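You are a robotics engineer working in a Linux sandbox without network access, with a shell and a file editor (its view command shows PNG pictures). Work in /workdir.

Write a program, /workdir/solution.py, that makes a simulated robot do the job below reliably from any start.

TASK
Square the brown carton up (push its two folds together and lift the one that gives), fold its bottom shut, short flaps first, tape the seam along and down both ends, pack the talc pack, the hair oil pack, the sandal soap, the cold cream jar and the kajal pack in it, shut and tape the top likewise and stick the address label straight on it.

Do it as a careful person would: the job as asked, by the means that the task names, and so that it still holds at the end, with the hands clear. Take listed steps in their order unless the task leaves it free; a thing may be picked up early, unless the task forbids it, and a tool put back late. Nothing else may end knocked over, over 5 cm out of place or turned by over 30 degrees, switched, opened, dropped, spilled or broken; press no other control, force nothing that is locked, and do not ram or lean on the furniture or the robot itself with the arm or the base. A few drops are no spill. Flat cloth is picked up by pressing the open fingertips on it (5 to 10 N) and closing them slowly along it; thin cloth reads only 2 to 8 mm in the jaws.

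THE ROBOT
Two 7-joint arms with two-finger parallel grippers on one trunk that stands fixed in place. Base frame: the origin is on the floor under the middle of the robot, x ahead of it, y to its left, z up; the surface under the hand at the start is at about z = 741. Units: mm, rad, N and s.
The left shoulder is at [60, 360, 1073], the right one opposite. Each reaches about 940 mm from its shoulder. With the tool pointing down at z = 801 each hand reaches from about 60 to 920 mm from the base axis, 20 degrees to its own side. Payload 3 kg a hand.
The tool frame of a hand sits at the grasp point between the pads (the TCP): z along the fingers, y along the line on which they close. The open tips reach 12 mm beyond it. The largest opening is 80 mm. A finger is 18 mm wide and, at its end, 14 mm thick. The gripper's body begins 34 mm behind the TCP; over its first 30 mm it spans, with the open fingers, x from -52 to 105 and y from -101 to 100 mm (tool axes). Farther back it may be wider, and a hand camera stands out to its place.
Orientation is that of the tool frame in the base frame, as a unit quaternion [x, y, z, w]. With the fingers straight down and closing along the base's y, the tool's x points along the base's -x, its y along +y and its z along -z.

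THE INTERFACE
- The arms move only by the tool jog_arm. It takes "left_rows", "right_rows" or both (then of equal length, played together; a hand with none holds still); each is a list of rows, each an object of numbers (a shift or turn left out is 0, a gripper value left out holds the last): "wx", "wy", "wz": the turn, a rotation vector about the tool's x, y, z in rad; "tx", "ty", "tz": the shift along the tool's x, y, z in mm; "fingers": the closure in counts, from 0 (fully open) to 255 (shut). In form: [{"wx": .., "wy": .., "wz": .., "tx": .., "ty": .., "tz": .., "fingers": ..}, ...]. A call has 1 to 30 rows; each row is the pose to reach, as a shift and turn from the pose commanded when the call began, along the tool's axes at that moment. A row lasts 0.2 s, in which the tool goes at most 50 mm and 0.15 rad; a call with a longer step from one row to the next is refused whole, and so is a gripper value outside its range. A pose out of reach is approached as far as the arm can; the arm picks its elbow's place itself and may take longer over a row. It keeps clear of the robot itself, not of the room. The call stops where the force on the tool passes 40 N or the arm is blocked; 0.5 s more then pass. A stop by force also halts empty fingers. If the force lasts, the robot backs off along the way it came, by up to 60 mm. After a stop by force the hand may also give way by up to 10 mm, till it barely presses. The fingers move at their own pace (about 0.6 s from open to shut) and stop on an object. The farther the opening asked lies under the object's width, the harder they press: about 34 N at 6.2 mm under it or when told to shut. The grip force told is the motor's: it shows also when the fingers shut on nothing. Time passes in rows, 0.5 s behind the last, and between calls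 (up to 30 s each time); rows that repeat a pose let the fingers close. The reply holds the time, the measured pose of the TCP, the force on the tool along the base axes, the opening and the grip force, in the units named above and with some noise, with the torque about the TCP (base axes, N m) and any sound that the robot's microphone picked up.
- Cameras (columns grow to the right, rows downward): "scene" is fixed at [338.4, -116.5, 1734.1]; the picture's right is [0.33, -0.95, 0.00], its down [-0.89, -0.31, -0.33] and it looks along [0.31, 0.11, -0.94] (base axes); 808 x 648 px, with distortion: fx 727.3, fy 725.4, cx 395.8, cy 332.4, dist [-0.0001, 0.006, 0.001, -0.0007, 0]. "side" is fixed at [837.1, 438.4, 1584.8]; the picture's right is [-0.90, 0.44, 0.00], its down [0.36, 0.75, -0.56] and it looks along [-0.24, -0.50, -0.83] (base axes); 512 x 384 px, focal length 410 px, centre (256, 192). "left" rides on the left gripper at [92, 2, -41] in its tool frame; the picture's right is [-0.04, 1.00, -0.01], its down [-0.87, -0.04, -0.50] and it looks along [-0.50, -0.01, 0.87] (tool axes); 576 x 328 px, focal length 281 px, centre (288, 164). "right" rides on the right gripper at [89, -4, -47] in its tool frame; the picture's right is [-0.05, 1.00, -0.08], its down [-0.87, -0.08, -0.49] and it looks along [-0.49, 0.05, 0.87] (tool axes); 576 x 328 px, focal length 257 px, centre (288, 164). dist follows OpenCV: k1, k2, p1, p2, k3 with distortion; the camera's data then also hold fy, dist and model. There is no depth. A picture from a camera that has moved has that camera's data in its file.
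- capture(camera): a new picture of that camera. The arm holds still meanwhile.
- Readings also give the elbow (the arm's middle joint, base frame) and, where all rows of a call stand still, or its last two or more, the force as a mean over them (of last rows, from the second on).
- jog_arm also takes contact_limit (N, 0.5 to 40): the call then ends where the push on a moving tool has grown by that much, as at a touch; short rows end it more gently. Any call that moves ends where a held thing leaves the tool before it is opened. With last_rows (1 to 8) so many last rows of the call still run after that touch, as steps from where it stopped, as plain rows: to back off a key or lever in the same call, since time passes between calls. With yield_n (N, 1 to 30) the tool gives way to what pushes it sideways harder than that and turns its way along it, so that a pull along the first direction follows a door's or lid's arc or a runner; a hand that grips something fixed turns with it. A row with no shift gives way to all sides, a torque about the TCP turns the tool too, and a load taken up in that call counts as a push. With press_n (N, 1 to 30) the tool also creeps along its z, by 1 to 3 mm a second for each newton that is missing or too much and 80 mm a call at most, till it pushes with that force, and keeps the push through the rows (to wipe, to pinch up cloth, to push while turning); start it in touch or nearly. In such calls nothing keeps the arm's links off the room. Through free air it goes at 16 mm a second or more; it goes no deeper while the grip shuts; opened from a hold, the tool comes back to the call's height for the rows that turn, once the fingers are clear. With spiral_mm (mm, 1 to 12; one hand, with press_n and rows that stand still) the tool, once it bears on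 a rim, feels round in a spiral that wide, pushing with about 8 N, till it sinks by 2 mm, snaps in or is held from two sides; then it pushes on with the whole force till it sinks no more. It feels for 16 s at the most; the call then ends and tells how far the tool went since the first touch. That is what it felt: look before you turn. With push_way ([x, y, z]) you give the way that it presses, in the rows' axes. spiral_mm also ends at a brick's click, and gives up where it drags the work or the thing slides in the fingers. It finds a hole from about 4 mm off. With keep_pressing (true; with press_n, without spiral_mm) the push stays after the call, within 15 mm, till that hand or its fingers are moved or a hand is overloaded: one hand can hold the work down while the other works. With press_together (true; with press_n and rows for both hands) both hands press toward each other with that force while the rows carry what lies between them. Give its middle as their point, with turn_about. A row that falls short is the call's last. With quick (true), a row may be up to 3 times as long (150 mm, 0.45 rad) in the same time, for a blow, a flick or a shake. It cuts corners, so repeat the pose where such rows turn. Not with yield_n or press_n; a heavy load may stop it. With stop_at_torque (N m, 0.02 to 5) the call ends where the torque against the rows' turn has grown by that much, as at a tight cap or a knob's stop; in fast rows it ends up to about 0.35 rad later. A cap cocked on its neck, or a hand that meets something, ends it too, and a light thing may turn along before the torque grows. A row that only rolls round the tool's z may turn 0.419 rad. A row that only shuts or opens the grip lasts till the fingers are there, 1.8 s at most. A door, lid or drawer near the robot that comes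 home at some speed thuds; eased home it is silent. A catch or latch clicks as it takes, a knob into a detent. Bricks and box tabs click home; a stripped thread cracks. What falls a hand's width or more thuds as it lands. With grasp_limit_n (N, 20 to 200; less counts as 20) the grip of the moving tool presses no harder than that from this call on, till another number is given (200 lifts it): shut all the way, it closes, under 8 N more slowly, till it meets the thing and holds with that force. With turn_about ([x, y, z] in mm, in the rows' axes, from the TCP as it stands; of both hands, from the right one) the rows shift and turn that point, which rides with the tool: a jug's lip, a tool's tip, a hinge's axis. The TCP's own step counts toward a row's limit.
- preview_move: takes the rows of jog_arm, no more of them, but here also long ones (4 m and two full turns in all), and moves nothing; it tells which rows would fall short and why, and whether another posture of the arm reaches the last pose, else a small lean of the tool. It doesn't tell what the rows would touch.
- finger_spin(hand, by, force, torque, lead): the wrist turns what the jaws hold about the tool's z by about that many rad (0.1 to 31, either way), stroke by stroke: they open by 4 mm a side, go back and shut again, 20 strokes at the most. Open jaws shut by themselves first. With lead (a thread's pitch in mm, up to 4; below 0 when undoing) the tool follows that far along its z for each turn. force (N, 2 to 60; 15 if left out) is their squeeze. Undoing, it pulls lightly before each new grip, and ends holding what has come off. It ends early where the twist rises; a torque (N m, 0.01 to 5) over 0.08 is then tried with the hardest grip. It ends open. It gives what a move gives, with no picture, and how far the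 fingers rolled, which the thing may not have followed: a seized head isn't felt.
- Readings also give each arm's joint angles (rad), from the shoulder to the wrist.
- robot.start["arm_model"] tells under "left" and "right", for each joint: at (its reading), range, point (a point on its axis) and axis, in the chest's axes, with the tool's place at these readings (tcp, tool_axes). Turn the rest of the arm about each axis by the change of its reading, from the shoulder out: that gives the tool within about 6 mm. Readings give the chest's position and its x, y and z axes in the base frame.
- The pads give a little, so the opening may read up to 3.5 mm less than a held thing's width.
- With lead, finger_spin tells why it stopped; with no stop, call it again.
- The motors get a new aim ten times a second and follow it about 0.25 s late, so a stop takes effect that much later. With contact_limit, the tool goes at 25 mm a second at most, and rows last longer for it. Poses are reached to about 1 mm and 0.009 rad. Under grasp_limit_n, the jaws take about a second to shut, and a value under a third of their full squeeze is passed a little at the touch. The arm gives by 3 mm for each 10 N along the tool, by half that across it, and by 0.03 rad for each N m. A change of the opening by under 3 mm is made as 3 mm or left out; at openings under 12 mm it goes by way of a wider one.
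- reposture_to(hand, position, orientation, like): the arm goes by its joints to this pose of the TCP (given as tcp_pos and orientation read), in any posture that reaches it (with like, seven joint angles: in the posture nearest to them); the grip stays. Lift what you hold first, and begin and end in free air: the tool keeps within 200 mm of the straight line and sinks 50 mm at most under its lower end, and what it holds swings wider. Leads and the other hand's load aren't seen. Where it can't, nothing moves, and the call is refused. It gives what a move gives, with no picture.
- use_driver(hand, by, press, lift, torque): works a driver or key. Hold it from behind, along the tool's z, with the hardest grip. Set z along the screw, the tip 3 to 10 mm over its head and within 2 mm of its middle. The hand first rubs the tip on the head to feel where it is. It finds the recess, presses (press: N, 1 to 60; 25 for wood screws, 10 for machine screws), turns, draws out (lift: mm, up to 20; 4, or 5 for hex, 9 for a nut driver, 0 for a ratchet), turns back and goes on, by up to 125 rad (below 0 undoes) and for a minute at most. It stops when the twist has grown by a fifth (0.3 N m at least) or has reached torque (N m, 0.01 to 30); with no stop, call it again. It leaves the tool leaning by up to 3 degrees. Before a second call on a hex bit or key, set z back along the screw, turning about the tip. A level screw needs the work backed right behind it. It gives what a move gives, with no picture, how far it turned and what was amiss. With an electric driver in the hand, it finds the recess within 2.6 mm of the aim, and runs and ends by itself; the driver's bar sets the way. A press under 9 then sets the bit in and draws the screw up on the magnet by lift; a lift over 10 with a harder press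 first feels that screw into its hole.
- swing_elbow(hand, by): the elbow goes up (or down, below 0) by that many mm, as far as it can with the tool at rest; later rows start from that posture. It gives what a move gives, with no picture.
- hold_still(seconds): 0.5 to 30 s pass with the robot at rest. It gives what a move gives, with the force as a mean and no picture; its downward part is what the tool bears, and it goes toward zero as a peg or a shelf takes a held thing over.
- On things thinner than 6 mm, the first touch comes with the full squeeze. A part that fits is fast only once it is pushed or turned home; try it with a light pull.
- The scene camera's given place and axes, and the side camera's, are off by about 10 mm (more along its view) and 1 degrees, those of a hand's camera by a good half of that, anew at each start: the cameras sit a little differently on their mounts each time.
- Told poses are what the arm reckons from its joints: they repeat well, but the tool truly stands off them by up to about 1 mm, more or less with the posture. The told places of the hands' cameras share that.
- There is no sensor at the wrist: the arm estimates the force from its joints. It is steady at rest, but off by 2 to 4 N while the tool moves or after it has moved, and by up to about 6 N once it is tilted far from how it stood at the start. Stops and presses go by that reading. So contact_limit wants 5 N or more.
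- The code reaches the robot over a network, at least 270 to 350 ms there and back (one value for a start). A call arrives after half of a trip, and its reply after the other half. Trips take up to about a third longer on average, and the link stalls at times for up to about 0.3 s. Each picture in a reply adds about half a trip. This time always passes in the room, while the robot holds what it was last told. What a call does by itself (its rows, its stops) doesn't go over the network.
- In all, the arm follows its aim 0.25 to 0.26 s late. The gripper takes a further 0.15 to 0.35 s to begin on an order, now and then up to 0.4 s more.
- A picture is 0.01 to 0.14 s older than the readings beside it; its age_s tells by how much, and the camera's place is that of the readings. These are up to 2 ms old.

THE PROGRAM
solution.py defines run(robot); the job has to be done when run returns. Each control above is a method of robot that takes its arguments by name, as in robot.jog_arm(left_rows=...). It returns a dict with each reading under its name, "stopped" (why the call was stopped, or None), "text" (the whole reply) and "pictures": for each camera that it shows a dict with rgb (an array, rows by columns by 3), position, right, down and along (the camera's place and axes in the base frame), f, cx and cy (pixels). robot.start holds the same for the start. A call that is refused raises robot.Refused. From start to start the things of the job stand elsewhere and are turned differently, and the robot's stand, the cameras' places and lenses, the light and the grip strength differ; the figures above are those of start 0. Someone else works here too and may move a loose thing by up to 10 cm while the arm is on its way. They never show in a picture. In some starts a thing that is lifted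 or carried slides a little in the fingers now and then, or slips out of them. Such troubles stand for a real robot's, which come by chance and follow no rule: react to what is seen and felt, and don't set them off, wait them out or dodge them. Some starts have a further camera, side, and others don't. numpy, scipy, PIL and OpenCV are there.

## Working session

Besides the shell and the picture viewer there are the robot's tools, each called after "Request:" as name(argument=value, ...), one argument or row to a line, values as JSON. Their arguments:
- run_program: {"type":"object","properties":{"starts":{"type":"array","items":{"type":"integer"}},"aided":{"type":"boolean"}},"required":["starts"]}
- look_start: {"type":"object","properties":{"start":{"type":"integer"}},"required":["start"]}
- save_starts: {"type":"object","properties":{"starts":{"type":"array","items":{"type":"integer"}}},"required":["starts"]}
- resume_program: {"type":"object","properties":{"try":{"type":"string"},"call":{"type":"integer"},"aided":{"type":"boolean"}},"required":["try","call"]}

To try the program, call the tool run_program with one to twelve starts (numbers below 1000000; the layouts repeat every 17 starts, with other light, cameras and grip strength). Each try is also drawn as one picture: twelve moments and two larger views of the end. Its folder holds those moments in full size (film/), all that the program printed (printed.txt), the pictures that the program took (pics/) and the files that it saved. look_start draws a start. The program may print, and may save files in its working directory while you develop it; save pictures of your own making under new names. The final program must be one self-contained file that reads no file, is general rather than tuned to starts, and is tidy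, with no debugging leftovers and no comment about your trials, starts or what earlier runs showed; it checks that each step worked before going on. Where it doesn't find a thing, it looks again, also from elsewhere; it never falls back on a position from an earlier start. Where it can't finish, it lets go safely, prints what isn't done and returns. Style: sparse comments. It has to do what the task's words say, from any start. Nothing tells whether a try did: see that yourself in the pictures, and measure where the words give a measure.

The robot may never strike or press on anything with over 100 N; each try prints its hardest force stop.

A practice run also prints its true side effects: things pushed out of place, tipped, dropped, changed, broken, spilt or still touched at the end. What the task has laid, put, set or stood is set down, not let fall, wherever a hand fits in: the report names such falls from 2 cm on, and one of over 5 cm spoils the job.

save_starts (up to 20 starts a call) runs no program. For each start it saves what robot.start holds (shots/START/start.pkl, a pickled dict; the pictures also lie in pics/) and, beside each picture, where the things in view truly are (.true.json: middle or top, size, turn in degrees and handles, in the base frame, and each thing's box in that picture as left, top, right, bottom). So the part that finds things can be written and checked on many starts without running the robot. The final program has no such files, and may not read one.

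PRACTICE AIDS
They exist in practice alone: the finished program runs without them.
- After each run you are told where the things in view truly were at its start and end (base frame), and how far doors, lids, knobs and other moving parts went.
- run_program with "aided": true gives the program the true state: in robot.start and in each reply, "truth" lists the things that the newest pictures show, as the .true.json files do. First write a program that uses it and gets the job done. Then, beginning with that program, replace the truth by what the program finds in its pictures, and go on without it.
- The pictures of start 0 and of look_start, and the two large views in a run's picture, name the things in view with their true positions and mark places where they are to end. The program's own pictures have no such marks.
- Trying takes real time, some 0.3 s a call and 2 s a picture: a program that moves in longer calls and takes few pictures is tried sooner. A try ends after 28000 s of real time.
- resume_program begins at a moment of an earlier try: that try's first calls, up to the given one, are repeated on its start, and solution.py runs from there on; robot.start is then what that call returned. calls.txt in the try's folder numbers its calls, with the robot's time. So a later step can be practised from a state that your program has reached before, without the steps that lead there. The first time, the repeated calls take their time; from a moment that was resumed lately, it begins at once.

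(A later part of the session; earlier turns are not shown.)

```bash
cd /workdir && cat src/i_job.py dev.py ed.py lg.sh
```

```text
# ---------------------------------------------------------------- the job

def label_hold(frame, x, z, tilt):
    return frame @ pose((x, 0, z), rot(EY, tilt) @ aim(EX, EY)) @ pose((0, 0, -12))


class Job:
    def __init__(self, robot):
        self.arms = Arms(robot)
        self.eyes = Eyes(self.arms)
        self.carton, self.gun, self.goods = (part(self.arms, self.eyes) for part in (Carton, Gun, Goods))
        self.label = self.bench = None
        self.attempt = 0

    def turned(self, yaw):
        """The carton's place when its seam points at the robot."""
        x, y, z = self.bench[:3, 3]
        return flat_pose(x - 15, y, z, yaw)

    def survey(self):
        eyes = self.eyes
        self.label, self.gun.G, self.carton.K = eyes.survey(30 * self.attempt)
        self.gun.home, self.arms.high = self.gun.G, eyes.table + 315
        y = next((y for y in range(-280, -200, 5) if eyes.on_table([(790, y - 410)], 35)), -200)
        x = next((x for x in range(660, 680, 5) if eyes.on_table([(x, y)], 92)), 680)
        self.bench = flat_pose(x, y, eyes.table, 8)

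    def park_gun(self):
        self.gun.shift(flat_pose(650, self.bench[1, 3] - 410, self.eyes.table + HANDLE_Z, 5))

    def square(self):
        carton, bench = self.carton, self.bench
        flat = bench @ pose((0, -40, 0))
        room = [Block(bench, (270, 500, 100))] + self.goods.plan.foresee(carton_blocks(bench))
        self.goods.make_room([Block(blend(carton.K, flat, s), (256, 378, 14)) for s in np.linspace(0.15, 1, 7)], room)
        self.arms.rest("left")
        carton.drag(flat)
        self.goods.make_room(room, [])
        self.arms.rest("left")
        carton.drag(flat)
        carton.square(bench @ pose((0, -120, 0)))
        if carton.see_lying() < 55:
            raise Failed("the carton's walls don't stay up")

    def stand(self):
        self.carton.stand(self.bench)
        self.carton.see()

    def shut(self):
        if self.attempt:
            self.carton.see()
        self.carton.shut()
        self.carton.see()
        if min(self.carton.flaps[::2]) < 30:
            raise Failed("the long flaps don't stay folded")

    def tape(self):
        carton = self.carton
        if self.attempt:
            carton.see()
        if np.any(np.greater(gap(carton.K, self.turned(82)), (10, 0.08))):
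            carton.slide(self.turned(82))
            carton.see()
        self.gun.tape(carton.K @ pose((0, 0, carton.top)))
        carton.flaps = np.full(4, 90.0)
        carton.see(camera=-EZ)
        if min(carton.flaps[::2]) < 75:
            raise Failed("the tape doesn't hold the flaps")

    def turn_over(self):
        self.carton.turn_over(self.turned(92))
        self.carton.see()

    def spread_long(self):
        self.carton.spread(short=False)
        self.carton.see(camera=-EZ)

    def swing(self):
        self.arms.rest("left")
        self.carton.swing(self.bench)
        self.carton.see(camera=-EZ)

    def spread_short(self):
        self.carton.spread(short=True)
        self.carton.see(camera=-EZ)

    def pack(self, name):
        self.goods.plan.later = self.goods.plan
        if name == SOAP:
            self.goods.widen(self.carton.K)
        self.goods.pack(name, self.carton, *BEDS[name])

    def unspread(self):
        for side, bend in ((1, 47), (-1, 42)):
            self.carton.see(["right"], -EZ)
            self.carton.unspread(side, self.bench, bend)
        self.carton.see()

    def stick_label(self):
        arms, carton = self.arms, self.carton
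        L = self.label = self.eyes.label(self.label)
        peel = [label_hold(L, x, z, 33) for x, z in ((-80, 4), (-45, 4), (-43, 10), (-41, 22), (-45, 45), (-70, 80), (-90, 130))]
        arms.bring("left", peel, 24)
        arms.go({"left": peel[0]}, step=25)
        arms.go({"left": peel[1]}, step=5)
        arms.grip("left", 0, grasp_limit_n=20)
        arms.go({"left": peel[2:]}, step=6)
        carton.see(["right"])
        arms.rest("right")
        goal = carton.K @ flat_pose(33, 0, UPRIGHT, -90)
        lay = [label_hold(goal, *p) for p in ((-15, 110, 35), (-14, 76, 35), (-15, 68, 36), (-22, 56, 42), (-29, 42, 50), (-34, 28, 57),
                                              (-35, 24, 58), (-50, 24, 58), (-75, 24, 58))]
        arms.bring("left", lay, step=25, turn=0.08)
        arms.go({"left": lay[0]}, step=20)
        arms.go({"left": lay[1:7]}, step=3, turn=0.04)
        arms.grip("left", 16)
        arms.go({"left": lay[7:]}, step=4)
        arms.go({"left": shifted(lay[-1], 60 * EZ)}, step=15)
        self.label = goal

    def smooth_label(self):
        arms = self.arms
        guess = np.array([*place_of(self.label), 0.4])
        fit = Fit([self.eyes.look("left", self.label[:3, 3], 60, rot(EZ, guess[3]) @ DOWN)], "label", label_shape)
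        fits = [fit.refine(guess + (x, y, 0, 0, 0), guess, np.array([20, 20, 0, 10, 0.7])) for x, y in product((-9, 0, 9), repeat=2)]
        L = self.eyes.accept("label on the carton", fits, 0.6)[0]
        presses = [L @ pose((x, 0, 12), DOWN) for x in (0, 22, 44, -22, -44)]
        arms.bring("left", presses, 30)
        for press in presses:
            arms.go({"left": shifted(press, 8 * EZ)}, step=25)
            arms.move({"left": shifted(press, -9 * EZ)}, step=3, contact_limit=7)
            arms.go({"left": shifted(press, 8 * EZ)})

    def put_gun_back(self):
        self.arms.rest("left")
        self.gun.shift(self.gun.home)
        self.arms.rest("right")

    def steps(self):
        packing = [(f"pack the {name}", lambda name=name: self.pack(name)) for name in GOODS]
        return [("look over the table", self.survey), ("lay the tape gun aside", self.park_gun),
                ("square the carton up", self.square), ("stand it bottom up", self.stand), ("fold the bottom shut", self.shut),
                ("tape the bottom", self.tape), ("turn the carton over", self.turn_over),
                ("spread the long flaps", self.spread_long), ("turn the carton round", self.swing),
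                ("spread the short flaps", self.spread_short), *packing, ("raise the long flaps", self.unspread),
                ("fold the top shut", self.shut), ("tape the top", self.tape), ("stick the label on", self.stick_label),
                ("press the label down", self.smooth_label), ("put the tape gun back", self.put_gun_back)]

    def manage(self, what, step):
        for self.attempt in range(4):
            try:
                step()
                return True
            except (Failed, self.arms.robot.Refused) as trouble:
                print(f"Trying to {what}: {trouble}.")
            try:
                self.arms.let_go()
            except (Failed, self.arms.robot.Refused) as trouble:
                print(f"Letting go: {trouble}.")
        return False

    def run(self):
        steps = self.steps()
        while steps and self.manage(*steps[0]):
            del steps[0]
        print("Not done: " + "; ".join(what for what, _ in steps) + "." if steps else "The parcel is packed, taped and labelled.")


def run(robot):
    Job(robot).run()
import glob, time, pickle, os, json
for _f in sorted(glob.glob('/workdir/src/*.py')):
    exec(compile(open(_f).read(), _f, 'exec'))
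np.set_printoptions(precision=1, suppress=True, linewidth=200)
STD = ('stops so far','taken','time_s','left_','right_','chest','left joints','right joints')
def extra(r):
    return ' | '.join(l for l in r['text'].split('\n') if not l.startswith(STD)).replace('the force on the tool changed by as much as was asked; the commanded pose now lies on the row\'s line, as far along as the tool got','touch')
class Log:
    """Prints a line for each call."""
    def __init__(s, robot, quiet=False):
        s.r = robot; s.start = robot.start;
        if 'arm_model' not in s.start: s.start = {**s.start, 'arm_model': pickle.load(open('/workdir/shots/0/start.pkl','rb'))['arm_model']}
        if 'left_tcp_pos' not in s.start: s.start = {**s.start, **robot.hold_still(seconds=0.5)}
        s.Refused = robot.Refused; s.n = 0; s.T = {}; s.quiet = quiet; s.trace=None; s.frame=np.eye(4)
        s.note(robot.start)
    def note(s, r):
        s.seen = [t['name'] for t in r.get('truth') or []]
        for t in r.get('truth') or []: s.T[t['name']] = t
    def __getattr__(s, name):
        f = getattr(s.r, name)
        def g(**k):
            r = f(**k); s.n += 1; s.note(r)
            hs = [h for h in HANDS if h+'_rows' in k or k.get('hand') == h] or ([] if name == 'capture' else HANDS)
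            if s.trace and name!='capture' and s.trace[0]<=s.n<=s.trace[1]: s.line(r)
            if s.quiet==2 or s.quiet and extra(r) in ('','heard: rip'): return r
            if name == 'preview_move': print(f'  [{s.n}] preview', r['text']); return r
            print(f"  [{s.n}] {r.get('time_s')} {name} {k.get('camera','')}", *[f"{h[0].upper()} {np.array(r[h+'_tcp_pos'])} F{np.array(r[h+'_force'])} w{r[h+'_grip_width']}" for h in hs], 'STOP' if r['stopped'] else '', extra(r), flush=True)
            return r
        return g
    def line(s, r):
        B,a,fl=true_box(s); Fi=inv(s.frame); f=lambda v:' '.join(f'{x:.1f}' for x in v)
        o=[f'[{s.n}]']+[f"{h[0].upper()} {f(apply(Fi,r[h+'_tcp_pos']))} F {f(Fi[:3,:3]@r[h+'_force'])} |" for h in HANDS]+[f'a={a:.0f}']
        if B is not None: B=Fi@B; o+=[f(B[:3,3]),f'yaw{heading(B[:3,0]):.0f} xz{deg(np.arcsin(B[2,0])):.0f} zz{deg(np.arcsin(np.clip(B[2,2],-1,1))):.0f}']
        if s.__dict__.get('q'): o+=[' '.join(f'{x:.1f}' for x in r[s.q+'_joint angles'])]
        print(*o,' '.join(f'{k}{v}' for k,v in sorted(fl.items()) if abs(v)>1 and not (k[1]=='b' and v>87)),'STOP' if r['stopped'] else '',*re.findall(r"heard: (.*)", r["text"]),flush=True)
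    def wall(s):
        for n in s.seen:
            if n.endswith('wall'): return 180-s.T[n]['now'] if 'back' in n else s.T[n]['now']
    def carton(s, *more):
        o = []
        for n in s.seen:
            t = s.T[n]
            if 'now' in t: o.append(f"{''.join(w[0] for w in n.split()[2:])}={t['now']:.0f}")
            elif n in ('brown carton',) or 'tape' in n or n in more: o.append(f"[{n} {t.get('centre', t.get('top'))} yaw {t.get('yaw')} tilt {t.get('tilt')} {t.get('handles','')}]")
        print('   truth:', *o)
def load(png):
    d = json.load(open(png[:-4]+'.json')); d['rgb'] = cv2.imread(png)[..., ::-1]
    return View(d, png[:-4].split('_')[-1])
def save(name, rgb): cv2.imwrite(name, np.ascontiguousarray(rgb[..., ::-1]))
def planimg(v, F, x0, x1, y0, y1, s=3, g=20):
    """x to the right, y up"""
    im = cv2.remap(v.rgb, v.project(apply(F,np.stack(np.meshgrid(np.arange(x0, x1, 1/s), np.arange(y1, y0, -1/s),0),-1)[:,:,0])).astype(np.float32),None,cv2.INTER_CUBIC)
    for x in range(int(np.ceil(x0/g))*g, int(x1), g):
        cv2.putText(im, str(x), (int((x-x0)*s)-8, 10), 0, 0.33, (255,255,0), 1)
        for y in range(int(np.ceil(y0/g))*g, int(y1), g):
            cv2.circle(im, (int((x-x0)*s), int((y1-y)*s)), 1, (0,255,255), -1)
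    for y in range(int(np.ceil(y0/g))*g, int(y1), g): cv2.putText(im, str(y), (0, int((y1-y)*s)+4), 0, 0.33, (255,255,0), 1)
    return im
def mount(robot, A, h):
    return inv(pose(robot.start[h+'_tcp_pos'], Rotation.from_quat(robot.start[h+'_orientation']).as_matrix())) @ View(robot.start['pictures'][h]).T
def campose(Tc, at, d, up, dist):
    z = unit(d); dn = -unit(np.array(up)-z*(z@np.array(up)))
    return pose(np.array(at) - z*dist, np.column_stack([np.cross(dn,z),dn,z])) @ inv(Tc)

class Fake:
    Refused=ValueError
    def __init__(s,i): s.start=pickle.load(open(f'/workdir/shots/{i}/start.pkl','rb'))
def truth0(i):
    T={}
    for f in glob.glob(f'/workdir/shots/{(i+17)%34}/pics/*.true.json')+glob.glob(f'/workdir/shots/{i%34}/pics/*.true.json'):
        for t in json.load(open(f))['things']: T[t['name']]=t
    if 'label feeder' not in T:
        l=T['address label']; T['label feeder']=dict(centre=list(apply(flat_pose(*l['centre'],l['yaw']+90),(26,0,-38))),yaw=l['yaw'],size=[120,118,75])
    return T
def postures(C, poses, n=60, seed=0):
    rng=np.random.default_rng(seed); out=[]
    for _ in range(n):
        q=rng.uniform(C.low*.7,C.high*.7); q[0]*=.6; q[2]*=.7
        q,m=C.solve(poses[0],q,60)
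        if m>1: continue
        for k in range(8): q,m=C.solve(poses[0],q)
        qe,room=C.follow(q,poses)
        out.append((room,q,qe,C.forward(q)[1][3],C.forward(qe)[1][3]))
    return sorted(out,key=lambda o:-o[0])
def repo(A,h,poses):
    o=[o for o in postures(A.chain[h],poses,40) if min(o[3][2],o[4][2])>1090]
    q0=A.joints(h)
    o.sort(key=lambda o:-min(o[0],.4)+.03*np.abs(o[1]-q0).sum())
    T=poses[0]
    r=A.call('reposture_to',hand=h,position=T[:3,3].tolist(),orientation=Rotation.from_matrix(T[:3,:3]).as_quat().tolist(),like=o[0][1].tolist())
    A.cmd[h]=T
    print('   posture',round(o[0][0],2),o[0][1],'got',A.joints(h))
def repo(A,h,poses,zmin=1090,n=40):
    C=A.chain[h]
    o=[o for o in postures(C,poses,n) if min(o[3][2],o[4][2])>zmin]
    q0=A.joints(h)
    o.sort(key=lambda o:-min(o[0],.4)+.03*np.abs(o[1]-q0).sum())
    goto_q(A,h,o[0][1],poses[0])
    print('   posture',round(o[0][0],2),o[0][1],'got',A.joints(h))
def goto_q(A,h,q1,T1,depth=0):
    C=A.chain[h]
    try:
        A.call('reposture_to',hand=h,position=T1[:3,3].tolist(),orientation=Rotation.from_matrix(T1[:3,:3]).as_quat().tolist(),like=q1.tolist())
        A.cmd[h]=T1
    except A.robot.Refused as e:
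        print('   refused',depth,e)
        if depth>2: raise
        qm=(A.joints(h)+q1)/2
        Tm=C.forward(qm)[0]; print('   mid was at',Tm[:3,3])
        Tm[:3,3]=(A.cmd[h][:3,3]+T1[:3,3])/2+(0,0,40)
        qm,miss=C.solve(Tm,qm,40)
        goto_q(A,h,qm,C.forward(qm)[0],depth+1); goto_q(A,h,q1,T1,depth+1)
def true_box(robot):
    """Frame at the middle of the tube: x to the left wall, y front to back, z bottom to top; wall angle; flap angles."""
    T={n:robot.T[n] for n in robot.seen}; a=robot.wall()
    if a is None: a=getattr(robot,'_a',90) if '_a' in robot.__dict__ else 90
    robot.__dict__['_a']=a
    d=np.array([-np.cos(rad(a)),np.sin(rad(a)),0]); n=np.array([d[1],-d[0],0])
    C={'front':-75*d-2*EY,'back':75*d+2*EY,'left':110*EX+2*n,'right':-110*EX-2*n}
    N={'front':-EY,'back':EY,'left':n,'right':-n}
    P,Q,fl=[],[],{}
    for w,c in C.items():
        t=T.get('brown carton' if w=='front' else f'brown carton {w} wall')
        if t: P.append(c);Q.append(t['centre'])
        for e,s in (('top',1),('bottom',-1)):
            t=T.get(f'brown carton {w} {e} flap')
            if t:
                p=c+s*EZ*(48 if w in('front','back') else 44); P+=[p,p+38*(s*EZ*np.cos(rad(t['now']))-N[w]*np.sin(rad(t['now'])))]; Q+=[t['pivot'],t['centre']]; fl[w[0]+e[0]]=round(t['now'])
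    if len(P)<3: return None,a,fl
    P,Q=np.array(P),np.array(Q); R=Rotation.align_vectors(Q-Q.mean(0),P-P.mean(0))[0].as_matrix()
    return pose(Q.mean(0)-R@P.mean(0),R),a,fl
def say(robot,A,*w):
    B,a,fl=true_box(robot)
    print(*w,'L',A.force('left'),'R',A.force('right'),f'a={a:.0f}',*(() if B is None else (B[:3,3].round().astype(int),f'yaw{heading(B[:3,0]):.0f} xz{deg(np.arcsin(B[2,0])):.0f} zz{deg(np.arcsin(B[2,2])):.0f}')),' '.join(f'{k}{v}' for k,v in sorted(fl.items()) if v),flush=True)

class TrueEyes:
    """Stands in for the vision while the moves are worked out."""
    def __init__(s, arms): s.arms=arms; s.r=arms.robot; s.table=s.r.T['brown carton']['foot_top_z'][0] if 'brown carton' in s.r.T else None
    def stock(s,i):
        T=truth0(i); s.goods={n:s.block(T[n]) for n in GOODS}
        s.fixed={'feeder':[s.block(T['label feeder']),Block(s.block(T['address label']).T,(80,118,77))]}
    def block(s,t): return Block(flat_pose(*t['centre'][:2],s.table,t['yaw']),t['size'])
    def on_table(s,P): return P[:,0].min()>570 and P[:,1].max()<300 and P[:,0].max()<900
    def good(s,name,hand):
        s.arms.call('capture',camera=hand); b=s.block(s.r.T[name]); was=s.goods[name]
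        y=heading(was.T[:,0]); b.T=flat_pose(*b.T[:3,3],y if name==JAR else y+wrap(heading(b.T[:,0])-y,180))
        print('   good',name,hand,b.T[:2,3],round(heading(b.T[:,0])),s.r.n); s.goods[name]=b; return b
    def flat(s):
        A=s.arms
        if A.cmd['right'][2,3]<900: A.go({'right':shifted(A.cmd['right'],(0,0,230))})
        A.call('capture',camera='right')
        if 'brown carton' not in s.r.seen: A.call('capture',camera='side')
        t=s.r.T['brown carton']; F=flat_pose(*t['centre'][:2],s.table,t['yaw']+90)@pose((0,-75,0)); print('flat',F[:2,3],round(heading(F[:,0]))); return F
    def gun(s,near):
        A=s.arms
        A.bring('right',[pose((660,-600,s.table+320),DOWN)] if near is None else [pose((min(near[0,3]-70,700),near[1,3],s.table+320),DOWN)]); A.call('capture',camera='right')
        if 'red tape gun' not in s.r.seen: print('gun not seen',s.r.seen); return near
        t=s.r.T['red tape gun']; print('gun',t['handles'][0],t['yaw']); return flat_pose(*t['handles'][0],t['yaw'])
    def box(s,near,*w):
        s.arms.call('capture',camera='scene'); B,a,fl=true_box(s.r)
        K=flat_pose(*B[:2,3],s.table,heading(near[:,0])+wrap(heading(B[:,0])-heading(near[:,1]),180)); o=inv(near)@K
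        print(*w,f'[{s.r.n}] a={a:.0f} yaw {heading(K[:,0]):.0f} off',o[:2,3],round(heading(o[:,0]),1),*[f'{k}{v}' for k,v in sorted(fl.items()) if abs(v)>1 and not (k[1]=='b' and v>87)]); return K

def rooms(make, hands=HANDS, Ws=((635,-280,748),(680,-280,730)), w=8):
    A=Arms(Fake(0)); o=[]
    for h in hands:
        for W in Ws:
            way=make(flat_pose(*W,w)); way=[x[h] if isinstance(x,dict) else x for x in way]
            q,r=A.chain[h].posture([A.above(h,way[0])]+way,A.joints(h)); o.append(f'{h[0]}{r:.2f}(q7 {q[6]:.1f})')
    return ' '.join(o)

def hand_views(run): return [load(f) for f in sorted(glob.glob(run+'/pics/*.png')) if f[:-4].split('_')[-1] in HANDS]
def overlay(v, fit, numbers, z=3, like=None, half=None, base=None):
    parts=fit.parts(numbers); w,n=fit.rim(v,parts); px=v.project(w@np.vstack(parts))
    im=v.rgb if like is None else np.dstack([np.nan_to_num(like*255,nan=c) for c in (0,0,120)]).astype(np.uint8)
    im=cv2.resize(im,None,fx=z,fy=z,interpolation=cv2.INTER_CUBIC) if base is None else base
    for p in px: cv2.circle(im,tuple(np.int32(((p+.5)*z-.5)*16)),12 if z>1 else 6,(0,255,255),-1,shift=4)
    if half:
        c=np.int32(np.clip(v.project(np.vstack(parts)).mean(0),half,np.array([576,328])-half)*z); im=im[c[1]-half*z:c[1]+half*z,c[0]-half*z:c[0]+half*z]
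    return im
def unfinger(run,V,opening=80):
    for v in V:
        M=pose((90,0,-44),DOWN.T@load(f'{run}/pics/000_{v.hand}.png').T[:3,:3])
        v.clear=v.cover([apply(v.T@inv(M),finger(s,opening)) for s in (1,-1)],14)==0
    return V
def prepared(run):
    V=unfinger(run,hand_views(run)[2:13]); E=Eyes(None)
    E.adjust(V); return E,V
def sees(v,p): return np.isfinite(sample(v.log,v.project(np.array([[p]],float)))).all()

def debug_run(robot, state=None, first=None, last=99, prep=None, retry=True):
    """state: pickle saved after a step of an earlier try (resume at that call)."""
    robot=Log(robot,1); J=Job(robot); E=J.eyes; A=J.arms; acc=E.accept
    def err(a,b,p=360): o=inv(b)@a; return f'e({o[0,3]:.1f} {o[1,3]:.1f} {wrap(heading(o[:,0]),p):.1f})'
    def accept(w,fits,least):
        n,q=max(fits,key=lambda f:f[1]); T=flat_pose(*n[:4]); o=''; S={k:robot.T[k] for k in robot.seen}
        try:
            if w=='carton':
                B,a,fl=true_box(robot); o=err(T,flat_pose(*B[:3,3],heading(B[:,0])-90),180)+f' a{a:.0f} '+' '.join(f'{k}{v}' for k,v in sorted(fl.items()) if abs(v)>1 and not (k[1]=='b' and v>87))
            elif w=='flat carton': t=S['brown carton']; o=err(T,flat_pose(*t['centre'],t['yaw']+90)@pose((0,-75,0)))+f" dz{n[2]-t['foot_top_z'][0]:.1f}"
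            elif w=='tape gun': t=S['red tape gun']; o=err(T,flat_pose(*t['handles'][0],t['yaw']))
            elif 'label' in w: t=robot.T['address label']; o=err(T,flat_pose(*t['centre'],t['yaw']+90))
            else: t=robot.T[w]; o=err(T,flat_pose(*t['centre'],t['yaw']),180 if w!=JAR else .01)
        except Exception: pass
        print(f'   [{robot.n}] see {w}',*[f'{v:.0f}' for v in n[[0,1,3]]],n[4:].round().astype(int),f'q{100*q:.0f}',o,flush=True)
        return acc(w,fits,least)
    E.accept=accept
    keys=dict(eyes='colours offset tone rim top goods fixed table',carton='K top flaps',gun='G home',arms='high',self='label bench')
    part=lambda p:J if p=='self' else getattr(J,p); k0=0
    if state:
        k0,robot.n,D=pickle.load(open(state,'rb'))
        for (p,a),v in D.items():
            if a=='goods': E.goods.update({n:Block(*b) for n,b in v.items()})
            elif a=='fixed': E.fixed.update({n:[Block(*b) for b in l] for n,l in v.items()})
            else: setattr(part(p),a,v)
    if prep: prep(J,robot)
    t0=time.time()
    def saved(k,step,what):
        def go():
            print(f'== {k} {what} [{robot.n}] {A.last["time_s"]:.0f}s real {time.time()-t0:.0f}',flush=True)
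            try: step()
            except Exception as e:
                import traceback
                print('   !!',*[f'{os.path.basename(f.filename)[2:-3]}:{f.lineno}' for f in traceback.extract_tb(e.__traceback__)[1:]]); raise
            D={(p,a):getattr(part(p),a) for p,l in keys.items() for a in l.split()}
            D['eyes','goods']={n:(b.T,b.size) for n,b in E.goods.items()}; D['eyes','fixed']={n:[(b.T,b.size) for b in l] for n,l in E.fixed.items()}
            pickle.dump((k+1,robot.n,D),open(f'state{k+1:02}.pkl','wb'))
        return go
    steps=[(w,saved(k,s,w)) for k,(w,s) in enumerate(J.steps())][k0 if first is None else first:last+1]
    if retry: J.steps=lambda:steps; J.run()
    else:
        for w,s in steps: s()
    print('END',A.last['time_s'],round(time.time()-t0))
class Tee:
    def __init__(s): s.f=open('log.txt','w'); s.L=''
    def write(s,t): s.f.write(t); s.L+=t
    def flush(s): s.f.flush()
def quiet_run(robot,tail=4,**k):
    import sys,traceback
    out=sys.stdout; sys.stdout=T=Tee()
    try: debug_run(robot,**k)
    except Exception as e: traceback.print_exc(file=T,limit=-3); print('ERR',repr(e))
    finally: T.flush(); sys.stdout=out
    L=T.L.splitlines(); print(*[l[:110] for l in L[:-tail] if l.startswith(('Trying','Letting','Not done'))][:6],*[l[:200] for l in L[-tail:]],sep='\n')
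def restored(run,k):
    _,n,D=pickle.load(open(f'{run}/state{k:02}.pkl','rb')); E=Eyes(None)
    for a in 'colours offset tone rim top table'.split(): setattr(E,a,D.get(('eyes',a),E.colours))
    E.goods={n:Block(*b) for n,b in D['eyes','goods'].items()}; E.fixed={n:[Block(*b) for b in l] for n,l in D['eyes','fixed'].items()}
    return E,D,n
def pics_before(run,E,n,count=2):
    calls=[int(l.split()[0]) for l in open(run+'/calls.txt') if 'capture' in l]; fs=sorted([f for f in glob.glob(run+'/pics/*.png') if '/000_' not in f],key=lambda f:int(f.split('/')[-1].split('_')[0]))
    fs=[f for f,c in zip(fs,calls[-len(fs):]) if c<=n][-count:]; V=[load(f) for f in fs]
    for v in V: v.T=v.T@E.offset[v.hand]; v.log=v.log-E.tone[v.hand]; v.colours=E.colours[v.hand]
    return V
def sub(f,*pairs):
    f='/workdir/'+(f if '/' in f or f=='dev.py' else 'src/'+f); s=open(f).read()
    for a,b in zip(pairs[::2],pairs[1::2]):
        assert s.count(a)==1,(s.count(a),a)
        s=s.replace(a,b)
    open(f,'w').write(s)
def between(f,a,b,new):
    f='/workdir/src/'+f; s=open(f).read(); assert s.count(a)==1,(s.count(a),a)
    i=s.index(a); j=s.index(b,i) if b else len(s); open(f,'w').write(s[:i]+new+s[j:])
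#!/bin/bash
# lg.sh run from-step [lines]
sed -n "/== $2 /,\$p" runs/$1/log.txt | grep -v "^    [a-z~^ ]\|^Trace\|^dev\.\|^ERR" | sed 's/STOP stopped in row/row/; s/the force on the tool passed its limit at//; s/(the readings are from.*//; s/  File ".workdir.src./ /; s/  */ /g' | cut -c1-${W:-210} | tail -n ${3:-40}
```

```bash
cd /workdir && cat src/e_carton.py src/f_tape.py
```

```text
# ---------------------------------------------------------------- the carton
# A carton's frame lies on the table under its middle, y along its length. Lying, its opening faces along x.

END, SIDE, FLAP = 114.0, 79.0, 76.0
UPRIGHT, INVERTED = 100.0, 174.0
ACROSS = flat_pose(0, 0, 0, -90)


def fences(K, half, z, tilt, roll=0.0, x=0.0):
    """Both hands with their open fingertips against two opposite walls; tilt is from level, for each or both."""
    return {h: K @ pose((x, 0, z), rot(EY, roll)) @ pose((0, s * half, 0), rot(EX, s * t) @ aim(-s * EY, EZ))
            @ pose((-7, 0, -12)) for (h, s), t in zip(SIDES, np.broadcast_to(tilt, 2))}


def flap_axes(outward, angle):
    """Along a flap from its crease, and out of its outer face; 0 is upright, 90 shut."""
    return EZ * cos(angle) - outward * sin(angle), outward * cos(angle) + EZ * sin(angle)


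def tip_reach(R, normal):
    return 9 * abs(normal @ R[:, 0]) + 7 * abs(normal @ R[:, 1])


def carton_blocks(K):
    """What the carton takes up with its top flaps spread."""
    flaps = [Block(K @ flat_pose(0, 0, 0, yaw) @ pose((half, 0, UPRIGHT), rot(EY, 38)), (14, 2 * width + 8, FLAP + 4))
             for yaw, half, width in ((0, SIDE, END), (90, END, SIDE), (180, SIDE, END), (270, END, SIDE))]
    return flaps + [Block(K, (2 * SIDE + 8, 2 * END + 8, UPRIGHT + 60))]


class Carton:
    def __init__(self, arms, eyes):
        self.arms, self.eyes = arms, eyes
        self.K, self.top, self.flaps = None, INVERTED, np.zeros(4)

    def drag(self, goal):
        arms = self.arms
        for attempt in range(7):
            F = self.K = self.eyes.flat(self.K)
            off = inv(goal) @ F
            if np.linalg.norm(off[:2, 3]) < 12 + 2 * attempt and abs(heading(off[:, 0])) < 4 + attempt:
                return
            hold = pose((-20, 0, 25), DOWN)
            arms.bring("right", [F @ hold, goal @ hold], 80)
            arms.go({"right": shifted(F @ hold, 12 * EZ)}, step=30)
            arms.move({"right": shifted(F @ hold, -10 * EZ)}, step=3, contact_limit=5)
            arms.move({"right": [arms.cmd["right"]] * 7 + [goal @ inv(F) @ arms.cmd["right"]]}, step=8, turn=0.03, press_n=10)
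            self.K = goal
        raise Failed("the flat carton doesn't slide to where both hands reach it")

    def views(self, hands, camera):
        """From the hands' own sides, with their cameras above or below."""
        likes = {hand: rot(EZ, 8) @ aim((0, -s, -1), camera) for hand, s in SIDES}
        return [self.eyes.look(hand, apply(self.K, (0, 0, 0.8 * self.top)), 190, likes[hand]) for hand in hands]

    def see_lying(self):
        self.K, (angle,) = self.eyes.carton(self.views(HANDS, EZ), self.K, lying_shape, [76], [12])
        return angle

    def see(self, hands=HANDS, camera=EZ):
        self.locate(self.views(hands, camera))

    def locate(self, views, hidden=()):
        self.K, measures = self.eyes.carton(views, self.K, standing_shape, (self.top, 0, *self.flaps), (0, 1.5, 12, 12, 12, 12), hidden)
        self.flaps = measures[2:]
        self.eyes.fixed["carton"] = carton_blocks(self.K)

    def square(self, goal):
        """Pushes the folds together, lifts the right one and leans the walls past square, so that they stay up."""
        arms, F = self.arms, self.K

        def left(F, y, z, lean):
            return F @ pose((0, y, z), rot(EX, -lean) @ aim(-EZ, EY)) @ pose((9, 0, -12))

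        def right(F, y, z):
            return F @ pose((0, y, z), rot(EX, 14) @ DOWN) @ pose((0, 30, -12))

        def rising(a, radius=None):
            s = np.interp(a, (33, 72), (0, 1))
            G, radius = blend(F, goal, s), radius or np.interp(a, (35, 50, 100, 120), (142, 146, 146, 150))
            y, z = np.interp(a, (35, 50, 68), (177, 182, 186)), np.interp(a, (13, 33, 72), (0, 2, 6.5))
            return {"left": left(G, y, floor["left"] + z, 11 + 14 * s),
                    "right": right(G, -35 - radius * cos(a), floor["right"] + level * (1 - s) + s + radius * sin(a))}

        def beside(z):
            return {"left": left(F, 196, z, 11), "right": right(F, -196, z + 2)}

        def squeeze():
            return (arms.force("left") - arms.force("right")) @ F[:3, 1] / 2

        floor, level = dict.fromkeys(HANDS, 0.0), 3.0
        arms.bring_both([beside(24), rising(90)], 60)
        arms.grip("left", 48)
        arms.go(beside(11), step=5)
        for hand in HANDS:
            if not arms.move({hand: beside(-8)[hand]}, step=1, contact_limit=6):
                raise Failed("the table isn't felt beside the carton")
            floor[hand] = arms.cmd[hand][2, 3] - beside(0)[hand][2, 3]
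            arms.go({hand: shifted(arms.cmd[hand], 2 * EZ)})
        # The right finger has to bear on the upper layer alone: lower, the carton lifts as a plate; higher, it slips.
        for _ in range(4):
            arms.go([{h: shifted(T, 17 * s * F[:3, 1]) for (h, s), T in zip(SIDES, rising(2).values())}, rising(2)], step=2.5)
            pushed = squeeze()
            stiff = pushed > 6 and (arms.move([rising(a) for a in (4, 8, 13, 19, 25, 30, 35)], step=3) or squeeze() > pushed + 7)
            print("   squeeze", level, pushed, squeeze())
            if not stiff and squeeze() > 6:
                break
            arms.go([rising(2), beside(floor["left"] + 12)], step=4)
            level += 1.1 if stiff else -1.3
        else:
            raise Failed("neither fold of the carton gives")
        arms.go([rising(a) for a in range(40, 91, 5)], step=6)
        arms.go({"left": [left(goal, 215, 50, 25), left(goal, 380, 290, 25)]})
        arms.go({"right": [rising(a)["right"] for a in range(95, 131, 5)]}, step=8)
        arms.go({"right": [rising(a, 150)["right"] for a in range(125, 84, -5)]}, step=8)
        arms.go({"right": [rising(72, 152)["right"], rising(68, 200)["right"]]}, step=8)
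        self.K = goal @ pose((0, 52, 0))

    def stand(self, goal):
        """Rolls the lying carton onto its top flaps."""
        arms, K = self.arms, self.K
        lying = lambda half, z: fences(K, half, z, 12, -45, -4)
        standing = lambda half, z: fences(goal, half, z, 12, 45, 26)
        arms.bring_both([lying(END + 30, 200), lying(END, 105), standing(END, 128)], 64)
        arms.go(lying(END + 25, 105), step=30)
        arms.go(lying(END - 4, 105), step=4)
        arms.go(lying(END - 4, 180), step=10)
        arms.go([fences(blend(K, goal, s), END - 4, 180, 12, 90 * s - 45, 30 * s - 4) for s in np.linspace(0, 1, 19)], turn=0.03)
        arms.go([standing(END - 4, 140), standing(END - 4, 128)], step=6)
        arms.go([standing(END + 8, 128), fences(goal, END + 35, 150, 20, 45)], step=6)
        self.K = goal

    def shut(self):
        """At each end one finger folds and holds the short flap while the other, closing, draws a long flap over it."""
        arms, K = self.arms, self.K @ pose((0, 0, self.top - 2))

        def hands(short, side, x, long=None, r=50, out=0, up=0):
            poses = {}
            for h, s in SIDES:
                roll, span = 18, 94
                for _ in range(4):
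                    R = rot(EY, -side * roll) @ rot(EX, s * 22) @ aim(-s * EY, EZ)
                    along, face = flap_axes(s * EY, short)
                    tip = (side * x, s * (END - 2 + out), up - 4 + max(roll - 35, 0) / 10) \
                        + np.interp(short, (-40, -5), (50, 26)) * along + face * (2 + tip_reach(R, face) - np.clip(short / 5, 0, 4))
                    if long is not None:
                        along, face = flap_axes(side * EX, long)
                        v = (side * (SIDE - 2), tip[1], 0) + r * along + face * (2 + tip_reach(R, face)) - tip
                        roll, span = deg(np.arctan2(v[2], side * v[0])), min(94, np.linalg.norm(v))
                poses[h] = K @ pose(tip + R[:, 1] * np.sign(R[0, 1]) * side * span / 2, R) @ pose((0, 0, -12))
            return poses, span - 14

        def through(steps, **options):
            arms.go([p for p, _ in steps], opening=[o for _, o in steps], **options)

        first, second, start = (6, 3, 69, 50), (-10, 18, 99, 54), -42 if min(self.flaps[1::2]) < -12 else -7
        arms.bring_both([hands(start, -1, 6, out=35)[0], hands(105, -1, 6, 60)[0], hands(105, 1, 6, 60)[0]], 80)
        through([hands(f, -1, 6) for f in range(start, 106, 7)], step=6)
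        for k, (side, (x, g0, g1, r)) in enumerate(((-1, first), (1, first), (1, second), (-1, second))):
            if k % 2:
                through([hands(80, side, x + 14, out=45, up=10), hands(80, side, x + 14, up=10)], step=8)
            if k:
                through([hands(80, side, x, up=10), hands(105, side, x)], step=6)
            through([hands(105, side, x, g, r) for g in (*range(g0, g1, 3), *range(g1, g1 - 56, -4))], step=2.5)
            through([hands(80, side, x, g1 - 58, r, out=out, up=10) for out in ((0,) if k == 1 else (0, 45))], step=10)
        straddle = lambda y, z: fences(K, y, z, 22)
        arms.go([straddle(140, 105), straddle(68, 105)], opening=80, step=15)
        angles = (30, 45, 60, 75, 90)
        arms.go([straddle(68, 60 * cos(g) + 17) for g in angles], opening=[min(80, 158 - 120 * sin(g)) for g in angles], step=5)
        arms.go([straddle(68, 95), straddle(END + 30, 95)], step=12)
        self.flaps = np.array([48, 88, 48, 88])

    def slide(self, goal):
        """Slides the shut carton by two opposite corners, each between the fingers of a hand; this also centres it."""
        arms, K = self.arms, self.K

        def hands(K, out, up=0):
            yaw = 0.45 * heading(K[:, 0]) - 11 - heading(K[:, 0])
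            corner = pose((SIDE - 25 * cos(yaw), END + 25 * sin(yaw), self.top - 22 + up), rot(EZ, yaw)) @ pose((0, out + 2.5, 0))
            return {h: K @ flat_pose(0, 0, 0, 90 - 90 * s) @ corner @ pose(R=rot(EX, 42 - 6 * s) @ aim(-EY, EZ))
                    @ pose((-7, 0, -12)) for h, s in SIDES}

        arms.bring_both([hands(K, 50, 30), hands(K, 0), hands(goal, 0), hands(goal, 28, 40)], 50)
        arms.go(hands(K, 25), step=10)
        arms.go(hands(K, 0), step=3)
        arms.go([hands(blend(K, goal, s), 0) for s in np.linspace(0, 1, 25)], step=8)
        arms.go([hands(goal, 10), hands(goal, 28, 40)], step=6)
        self.K = goal

    def turn_over(self, goal):
        """Takes the carton by its long walls, which face the hands, and sets it on its taped bottom."""
        arms, start, end = self.arms, self.K @ ACROSS, goal @ ACROSS

        def hands(K, half, z, roll):
            tilt = 10 * cos(roll)
            edge = 7 * np.sign(tilt)
            return {h: K @ pose((0, 0, z), rot(EY, roll)) @ pose((0, s * half, edge), rot(EX, s * tilt) @ aim(-s * EY, EZ))
                    @ pose((-edge, 0, -12)) for h, s in SIDES}

        low, held = 102, SIDE - 5
        turning = [hands(blend(end, start, -roll / 180), held, 205, roll) for roll in range(-180, 1, 5)]
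        arms.bring_both([hands(start, SIDE + 25, 200, -180)] + turning[::6] + [hands(end, held, INVERTED - low, 0)], 80)
        arms.go(hands(start, SIDE + 22, low, -180), step=25)
        arms.go(hands(start, held, low, -180), step=4)
        arms.go(turning, step=12, turn=0.045)
        arms.go(hands(end, held, INVERTED - low + 12, 0), step=12)
        arms.go(hands(end, held, INVERTED - low + 1, 0), step=3)
        arms.go(hands(end, SIDE + 8, INVERTED - low + 1, 0), step=3)
        arms.go(hands(end, SIDE + 60, 220, 0), step=30)
        self.K, self.top, self.flaps = goal, UPRIGHT, np.zeros(4)

    def swing(self, goal):
        """Turns the open carton round by its near short flap."""
        arms, goal = self.arms, goal @ flat_pose(0, 0, 0, 180)
        hold = pose((0, END - 2, UPRIGHT + FLAP - 22), DOWN)
        way = [blend(self.K, goal, s) @ hold for s in np.linspace(0, 1, 20)]
        arms.bring("right", way, 36)
        arms.go({"right": way[0]}, step=20)
        arms.grip("right", 0, grasp_limit_n=20)
        arms.go({"right": way}, step=10, turn=0.06)
        arms.grip("right", 36)
        self.K = goal @ flat_pose(0, 0, 0, 180)

    def spread(self, short, bend=76):
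        """Hooks the two flaps that face the hands from inside and bends them outward."""
        arms = self.arms
        K, half, tilts = (self.K, END, (72, 78)) if short else (self.K @ ACROSS, SIDE, (64, 72))

        def hands(angle, up=0):
            poses = {}
            for (h, s), tilt in zip(SIDES, tilts):
                R = rot(EX, s * tilt) @ aim(-s * EY, -EZ)
                along, face = flap_axes(s * EY, angle)
                behind = 20 * max(sin(90 - tilt + angle), 0)
                tip = (0, s * (half - 2), UPRIGHT - 6 + up) + 56 * along - face * (2 + tip_reach(R, face) + behind)
                poses[h] = K @ pose(tip, R) @ pose((0, 0, -12))
            return poses

        arms.bring_both([hands(10, 60), hands(10), hands(-bend)], 80)
        arms.go(hands(10), step=15)
        arms.go([hands(-f) for f in (*np.linspace(-5, bend, 14), *np.linspace(bend - 6, 12, 7))], step=7)
        arms.go(hands(-12, 80), step=20)
        self.flaps[int(short)::2] = -35

    def unspread(self, side, goal, bend):
        """Pinches a spread long flap and bends it back upright; the carton follows to goal."""
        arms = self.arms

        def hold(K, angle, out=0):
            return K @ pose((side * (SIDE - 2 + out), 0, UPRIGHT - 2), rot(EY, -side * angle)) @ pose((0, 0, 59 - out / 4), aim(-EZ, -EY))

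        way = [hold(goal, angle) for angle in np.linspace(0, bend, 8)]
        arms.bring("right", [hold(self.K, 0, 36)] + way, 80)
        arms.go({"right": hold(self.K, 0, 36)}, step=20)
        arms.grip("right", 24, grasp_limit_n=200)
        arms.go({"right": hold(self.K, 0)}, step=8, opening=0)
        arms.go({"right": way}, step=8, turn=0.06)
        arms.go({"right": way[::-1]}, step=8, turn=0.1)
        arms.grip("right", 40)
        self.K, self.flaps[1 - side] = goal, 0


# ---------------------------------------------------------------- the tape gun
# Its frame lies in the middle of the handle, x toward the head, z up as it lies.

HANDLE_Z = 29.0
ROLLER = pose((234, -32, 0))
TAPING_GRIP = pose((43, 0, 0), rot(EY, 9) @ DOWN)


def gun_blocks(G):
    parts = (((7, 0), (132, 26, 44)), ((133, 26), (110, 110, 60)), ((210, -20), (76, 54, 58)))
    return [Block(G @ pose((*at, -HANDLE_Z)), size) for at, size in parts]


class Gun:
    def __init__(self, arms, eyes):
        self.arms, self.eyes = arms, eyes
        self.G = self.home = None

    def take(self, grip, then):
        arms = self.arms
        self.G = G = self.eyes.gun(self.G)
        arms.bring("right", [G @ grip] + then, 50)
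        arms.go({"right": shifted(G @ grip, 45 * EZ)})
        arms.go({"right": G @ grip}, step=5, contact_limit=12)
        arms.take("right", 22, 200)

    def lay(self, grip, goal):
        self.arms.set_down("right", goal @ grip, 33)
        self.G, self.eyes.fixed["gun"] = goal, gun_blocks(goal)

    def shift(self, goal):
        grip = pose((45, 0, -3), rot(EX, -8) @ aim(-EZ, -EX))
        self.take(grip, [goal @ grip])
        self.arms.go({"right": shifted(self.G @ grip, 22 * EZ)}, step=10)
        self.lay(grip, goal)

    def tape(self, K):
        """One strip: up the right end, along the seam and down the left end. K lies on the carton's top."""
        arms, park = self.arms, self.G

        def roller(y, z, angle):
            x = -cos(angle) * EY - sin(angle) * EZ
            return K @ pose((0, y, z), np.column_stack([x, np.cross(-EX, x), -EX])) @ inv(ROLLER) @ TAPING_GRIP

        def straddle(z):
            return K @ pose((0, 68, z), rot(EZ, -15) @ rot(EX, 48) @ aim(-EY, -EZ)) @ pose((-9, 0, -12))

        def anchor(z):
            return K @ pose((62, 0, z), rot(EZ, -90) @ rot(EX, 48) @ aim(-EY, -EZ)) @ pose((-9, 0, -12))

        rips = 0

        def roll(*places):
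            nonlocal rips
            arms.heard = []
            arms.go({"right": [roller(*p) for p in places]}, step=6, turn=0.06)
            rips += arms.heard.count("rip")

        def stick(place, stations, depth, deepest, more):
            """Rolls from station to station, pressing deeper wherever no tape is heard to come off."""
            for station in stations:
                before = rips
                roll(place(station, depth))
                while rips == before and depth < deepest:
                    depth += more
                    roll(place(station, depth))
                print(f" {station:.0f}:{depth:.1f}:{rips}", end="")
            return depth

        def hold(place):
            free = arms.force("left")[2]
            arms.go({"left": place(-8)}, step=6)
            push = arms.force("left")[2] - free
            arms.go({"left": place(-8 - np.clip(24 - push, 0, 18) / 1.7)}, step=3); print("   hold", push, arms.force("left"))

        stroke = [roller(-140, -45, 95), roller(-END, 12, 95), roller(END, 12, 65), roller(126, -45, 28)]
        self.take(TAPING_GRIP, [])
        arms.bring("left", [straddle(0), anchor(0)], 80)
        arms.go({"left": straddle(75)})
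        hold(straddle)
        arms.bring("right", [roller(-140, 30, 92)] + stroke, step=25, turn=0.08)
        arms.go({"right": stroke[0]}, step=20)
        depth = stick(lambda z, d: (-126 + d, z, 95), (-44, -28, -9), 1, 12, 1.5)
        roll((-126 + depth, -2, 95), (-123, 7, 95), (-120, 11, 95), (-END, 14, 95))
        top = lambda y, d: (y, 12 - d, np.interp(y, (0, 100), (95, 70)))
        stations = np.linspace(-105, 105, 12)
        depth = stick(top, stations[:4], -1, 8, 0.8)
        arms.go({"left": [straddle(25), anchor(25)]}, step=20)
        hold(anchor)
        stick(top, stations[4:], depth, 8, 0.8)
        roll((END, 13, 58), (122, 10, 46), (126, 3, 36))
        depth = stick(lambda z, d: (126 - d, z, 28), (-9, -27, -43), 1, 12, 1.5)
        for angle in (34, 39, 44, 49, 54, 59):
            roll((126 - depth, -46, angle)); print(" cut", angle, end="")
            if "snap" in arms.heard:
                break
        arms.go({"right": [roller(150, -50, 60), roller(150, 70, 70)]}, step=12)
        arms.go({"left": anchor(60)}, step=15)
        arms.bring("right", [park @ TAPING_GRIP], step=25, turn=0.08)
        self.lay(TAPING_GRIP, park)
        return rips
```

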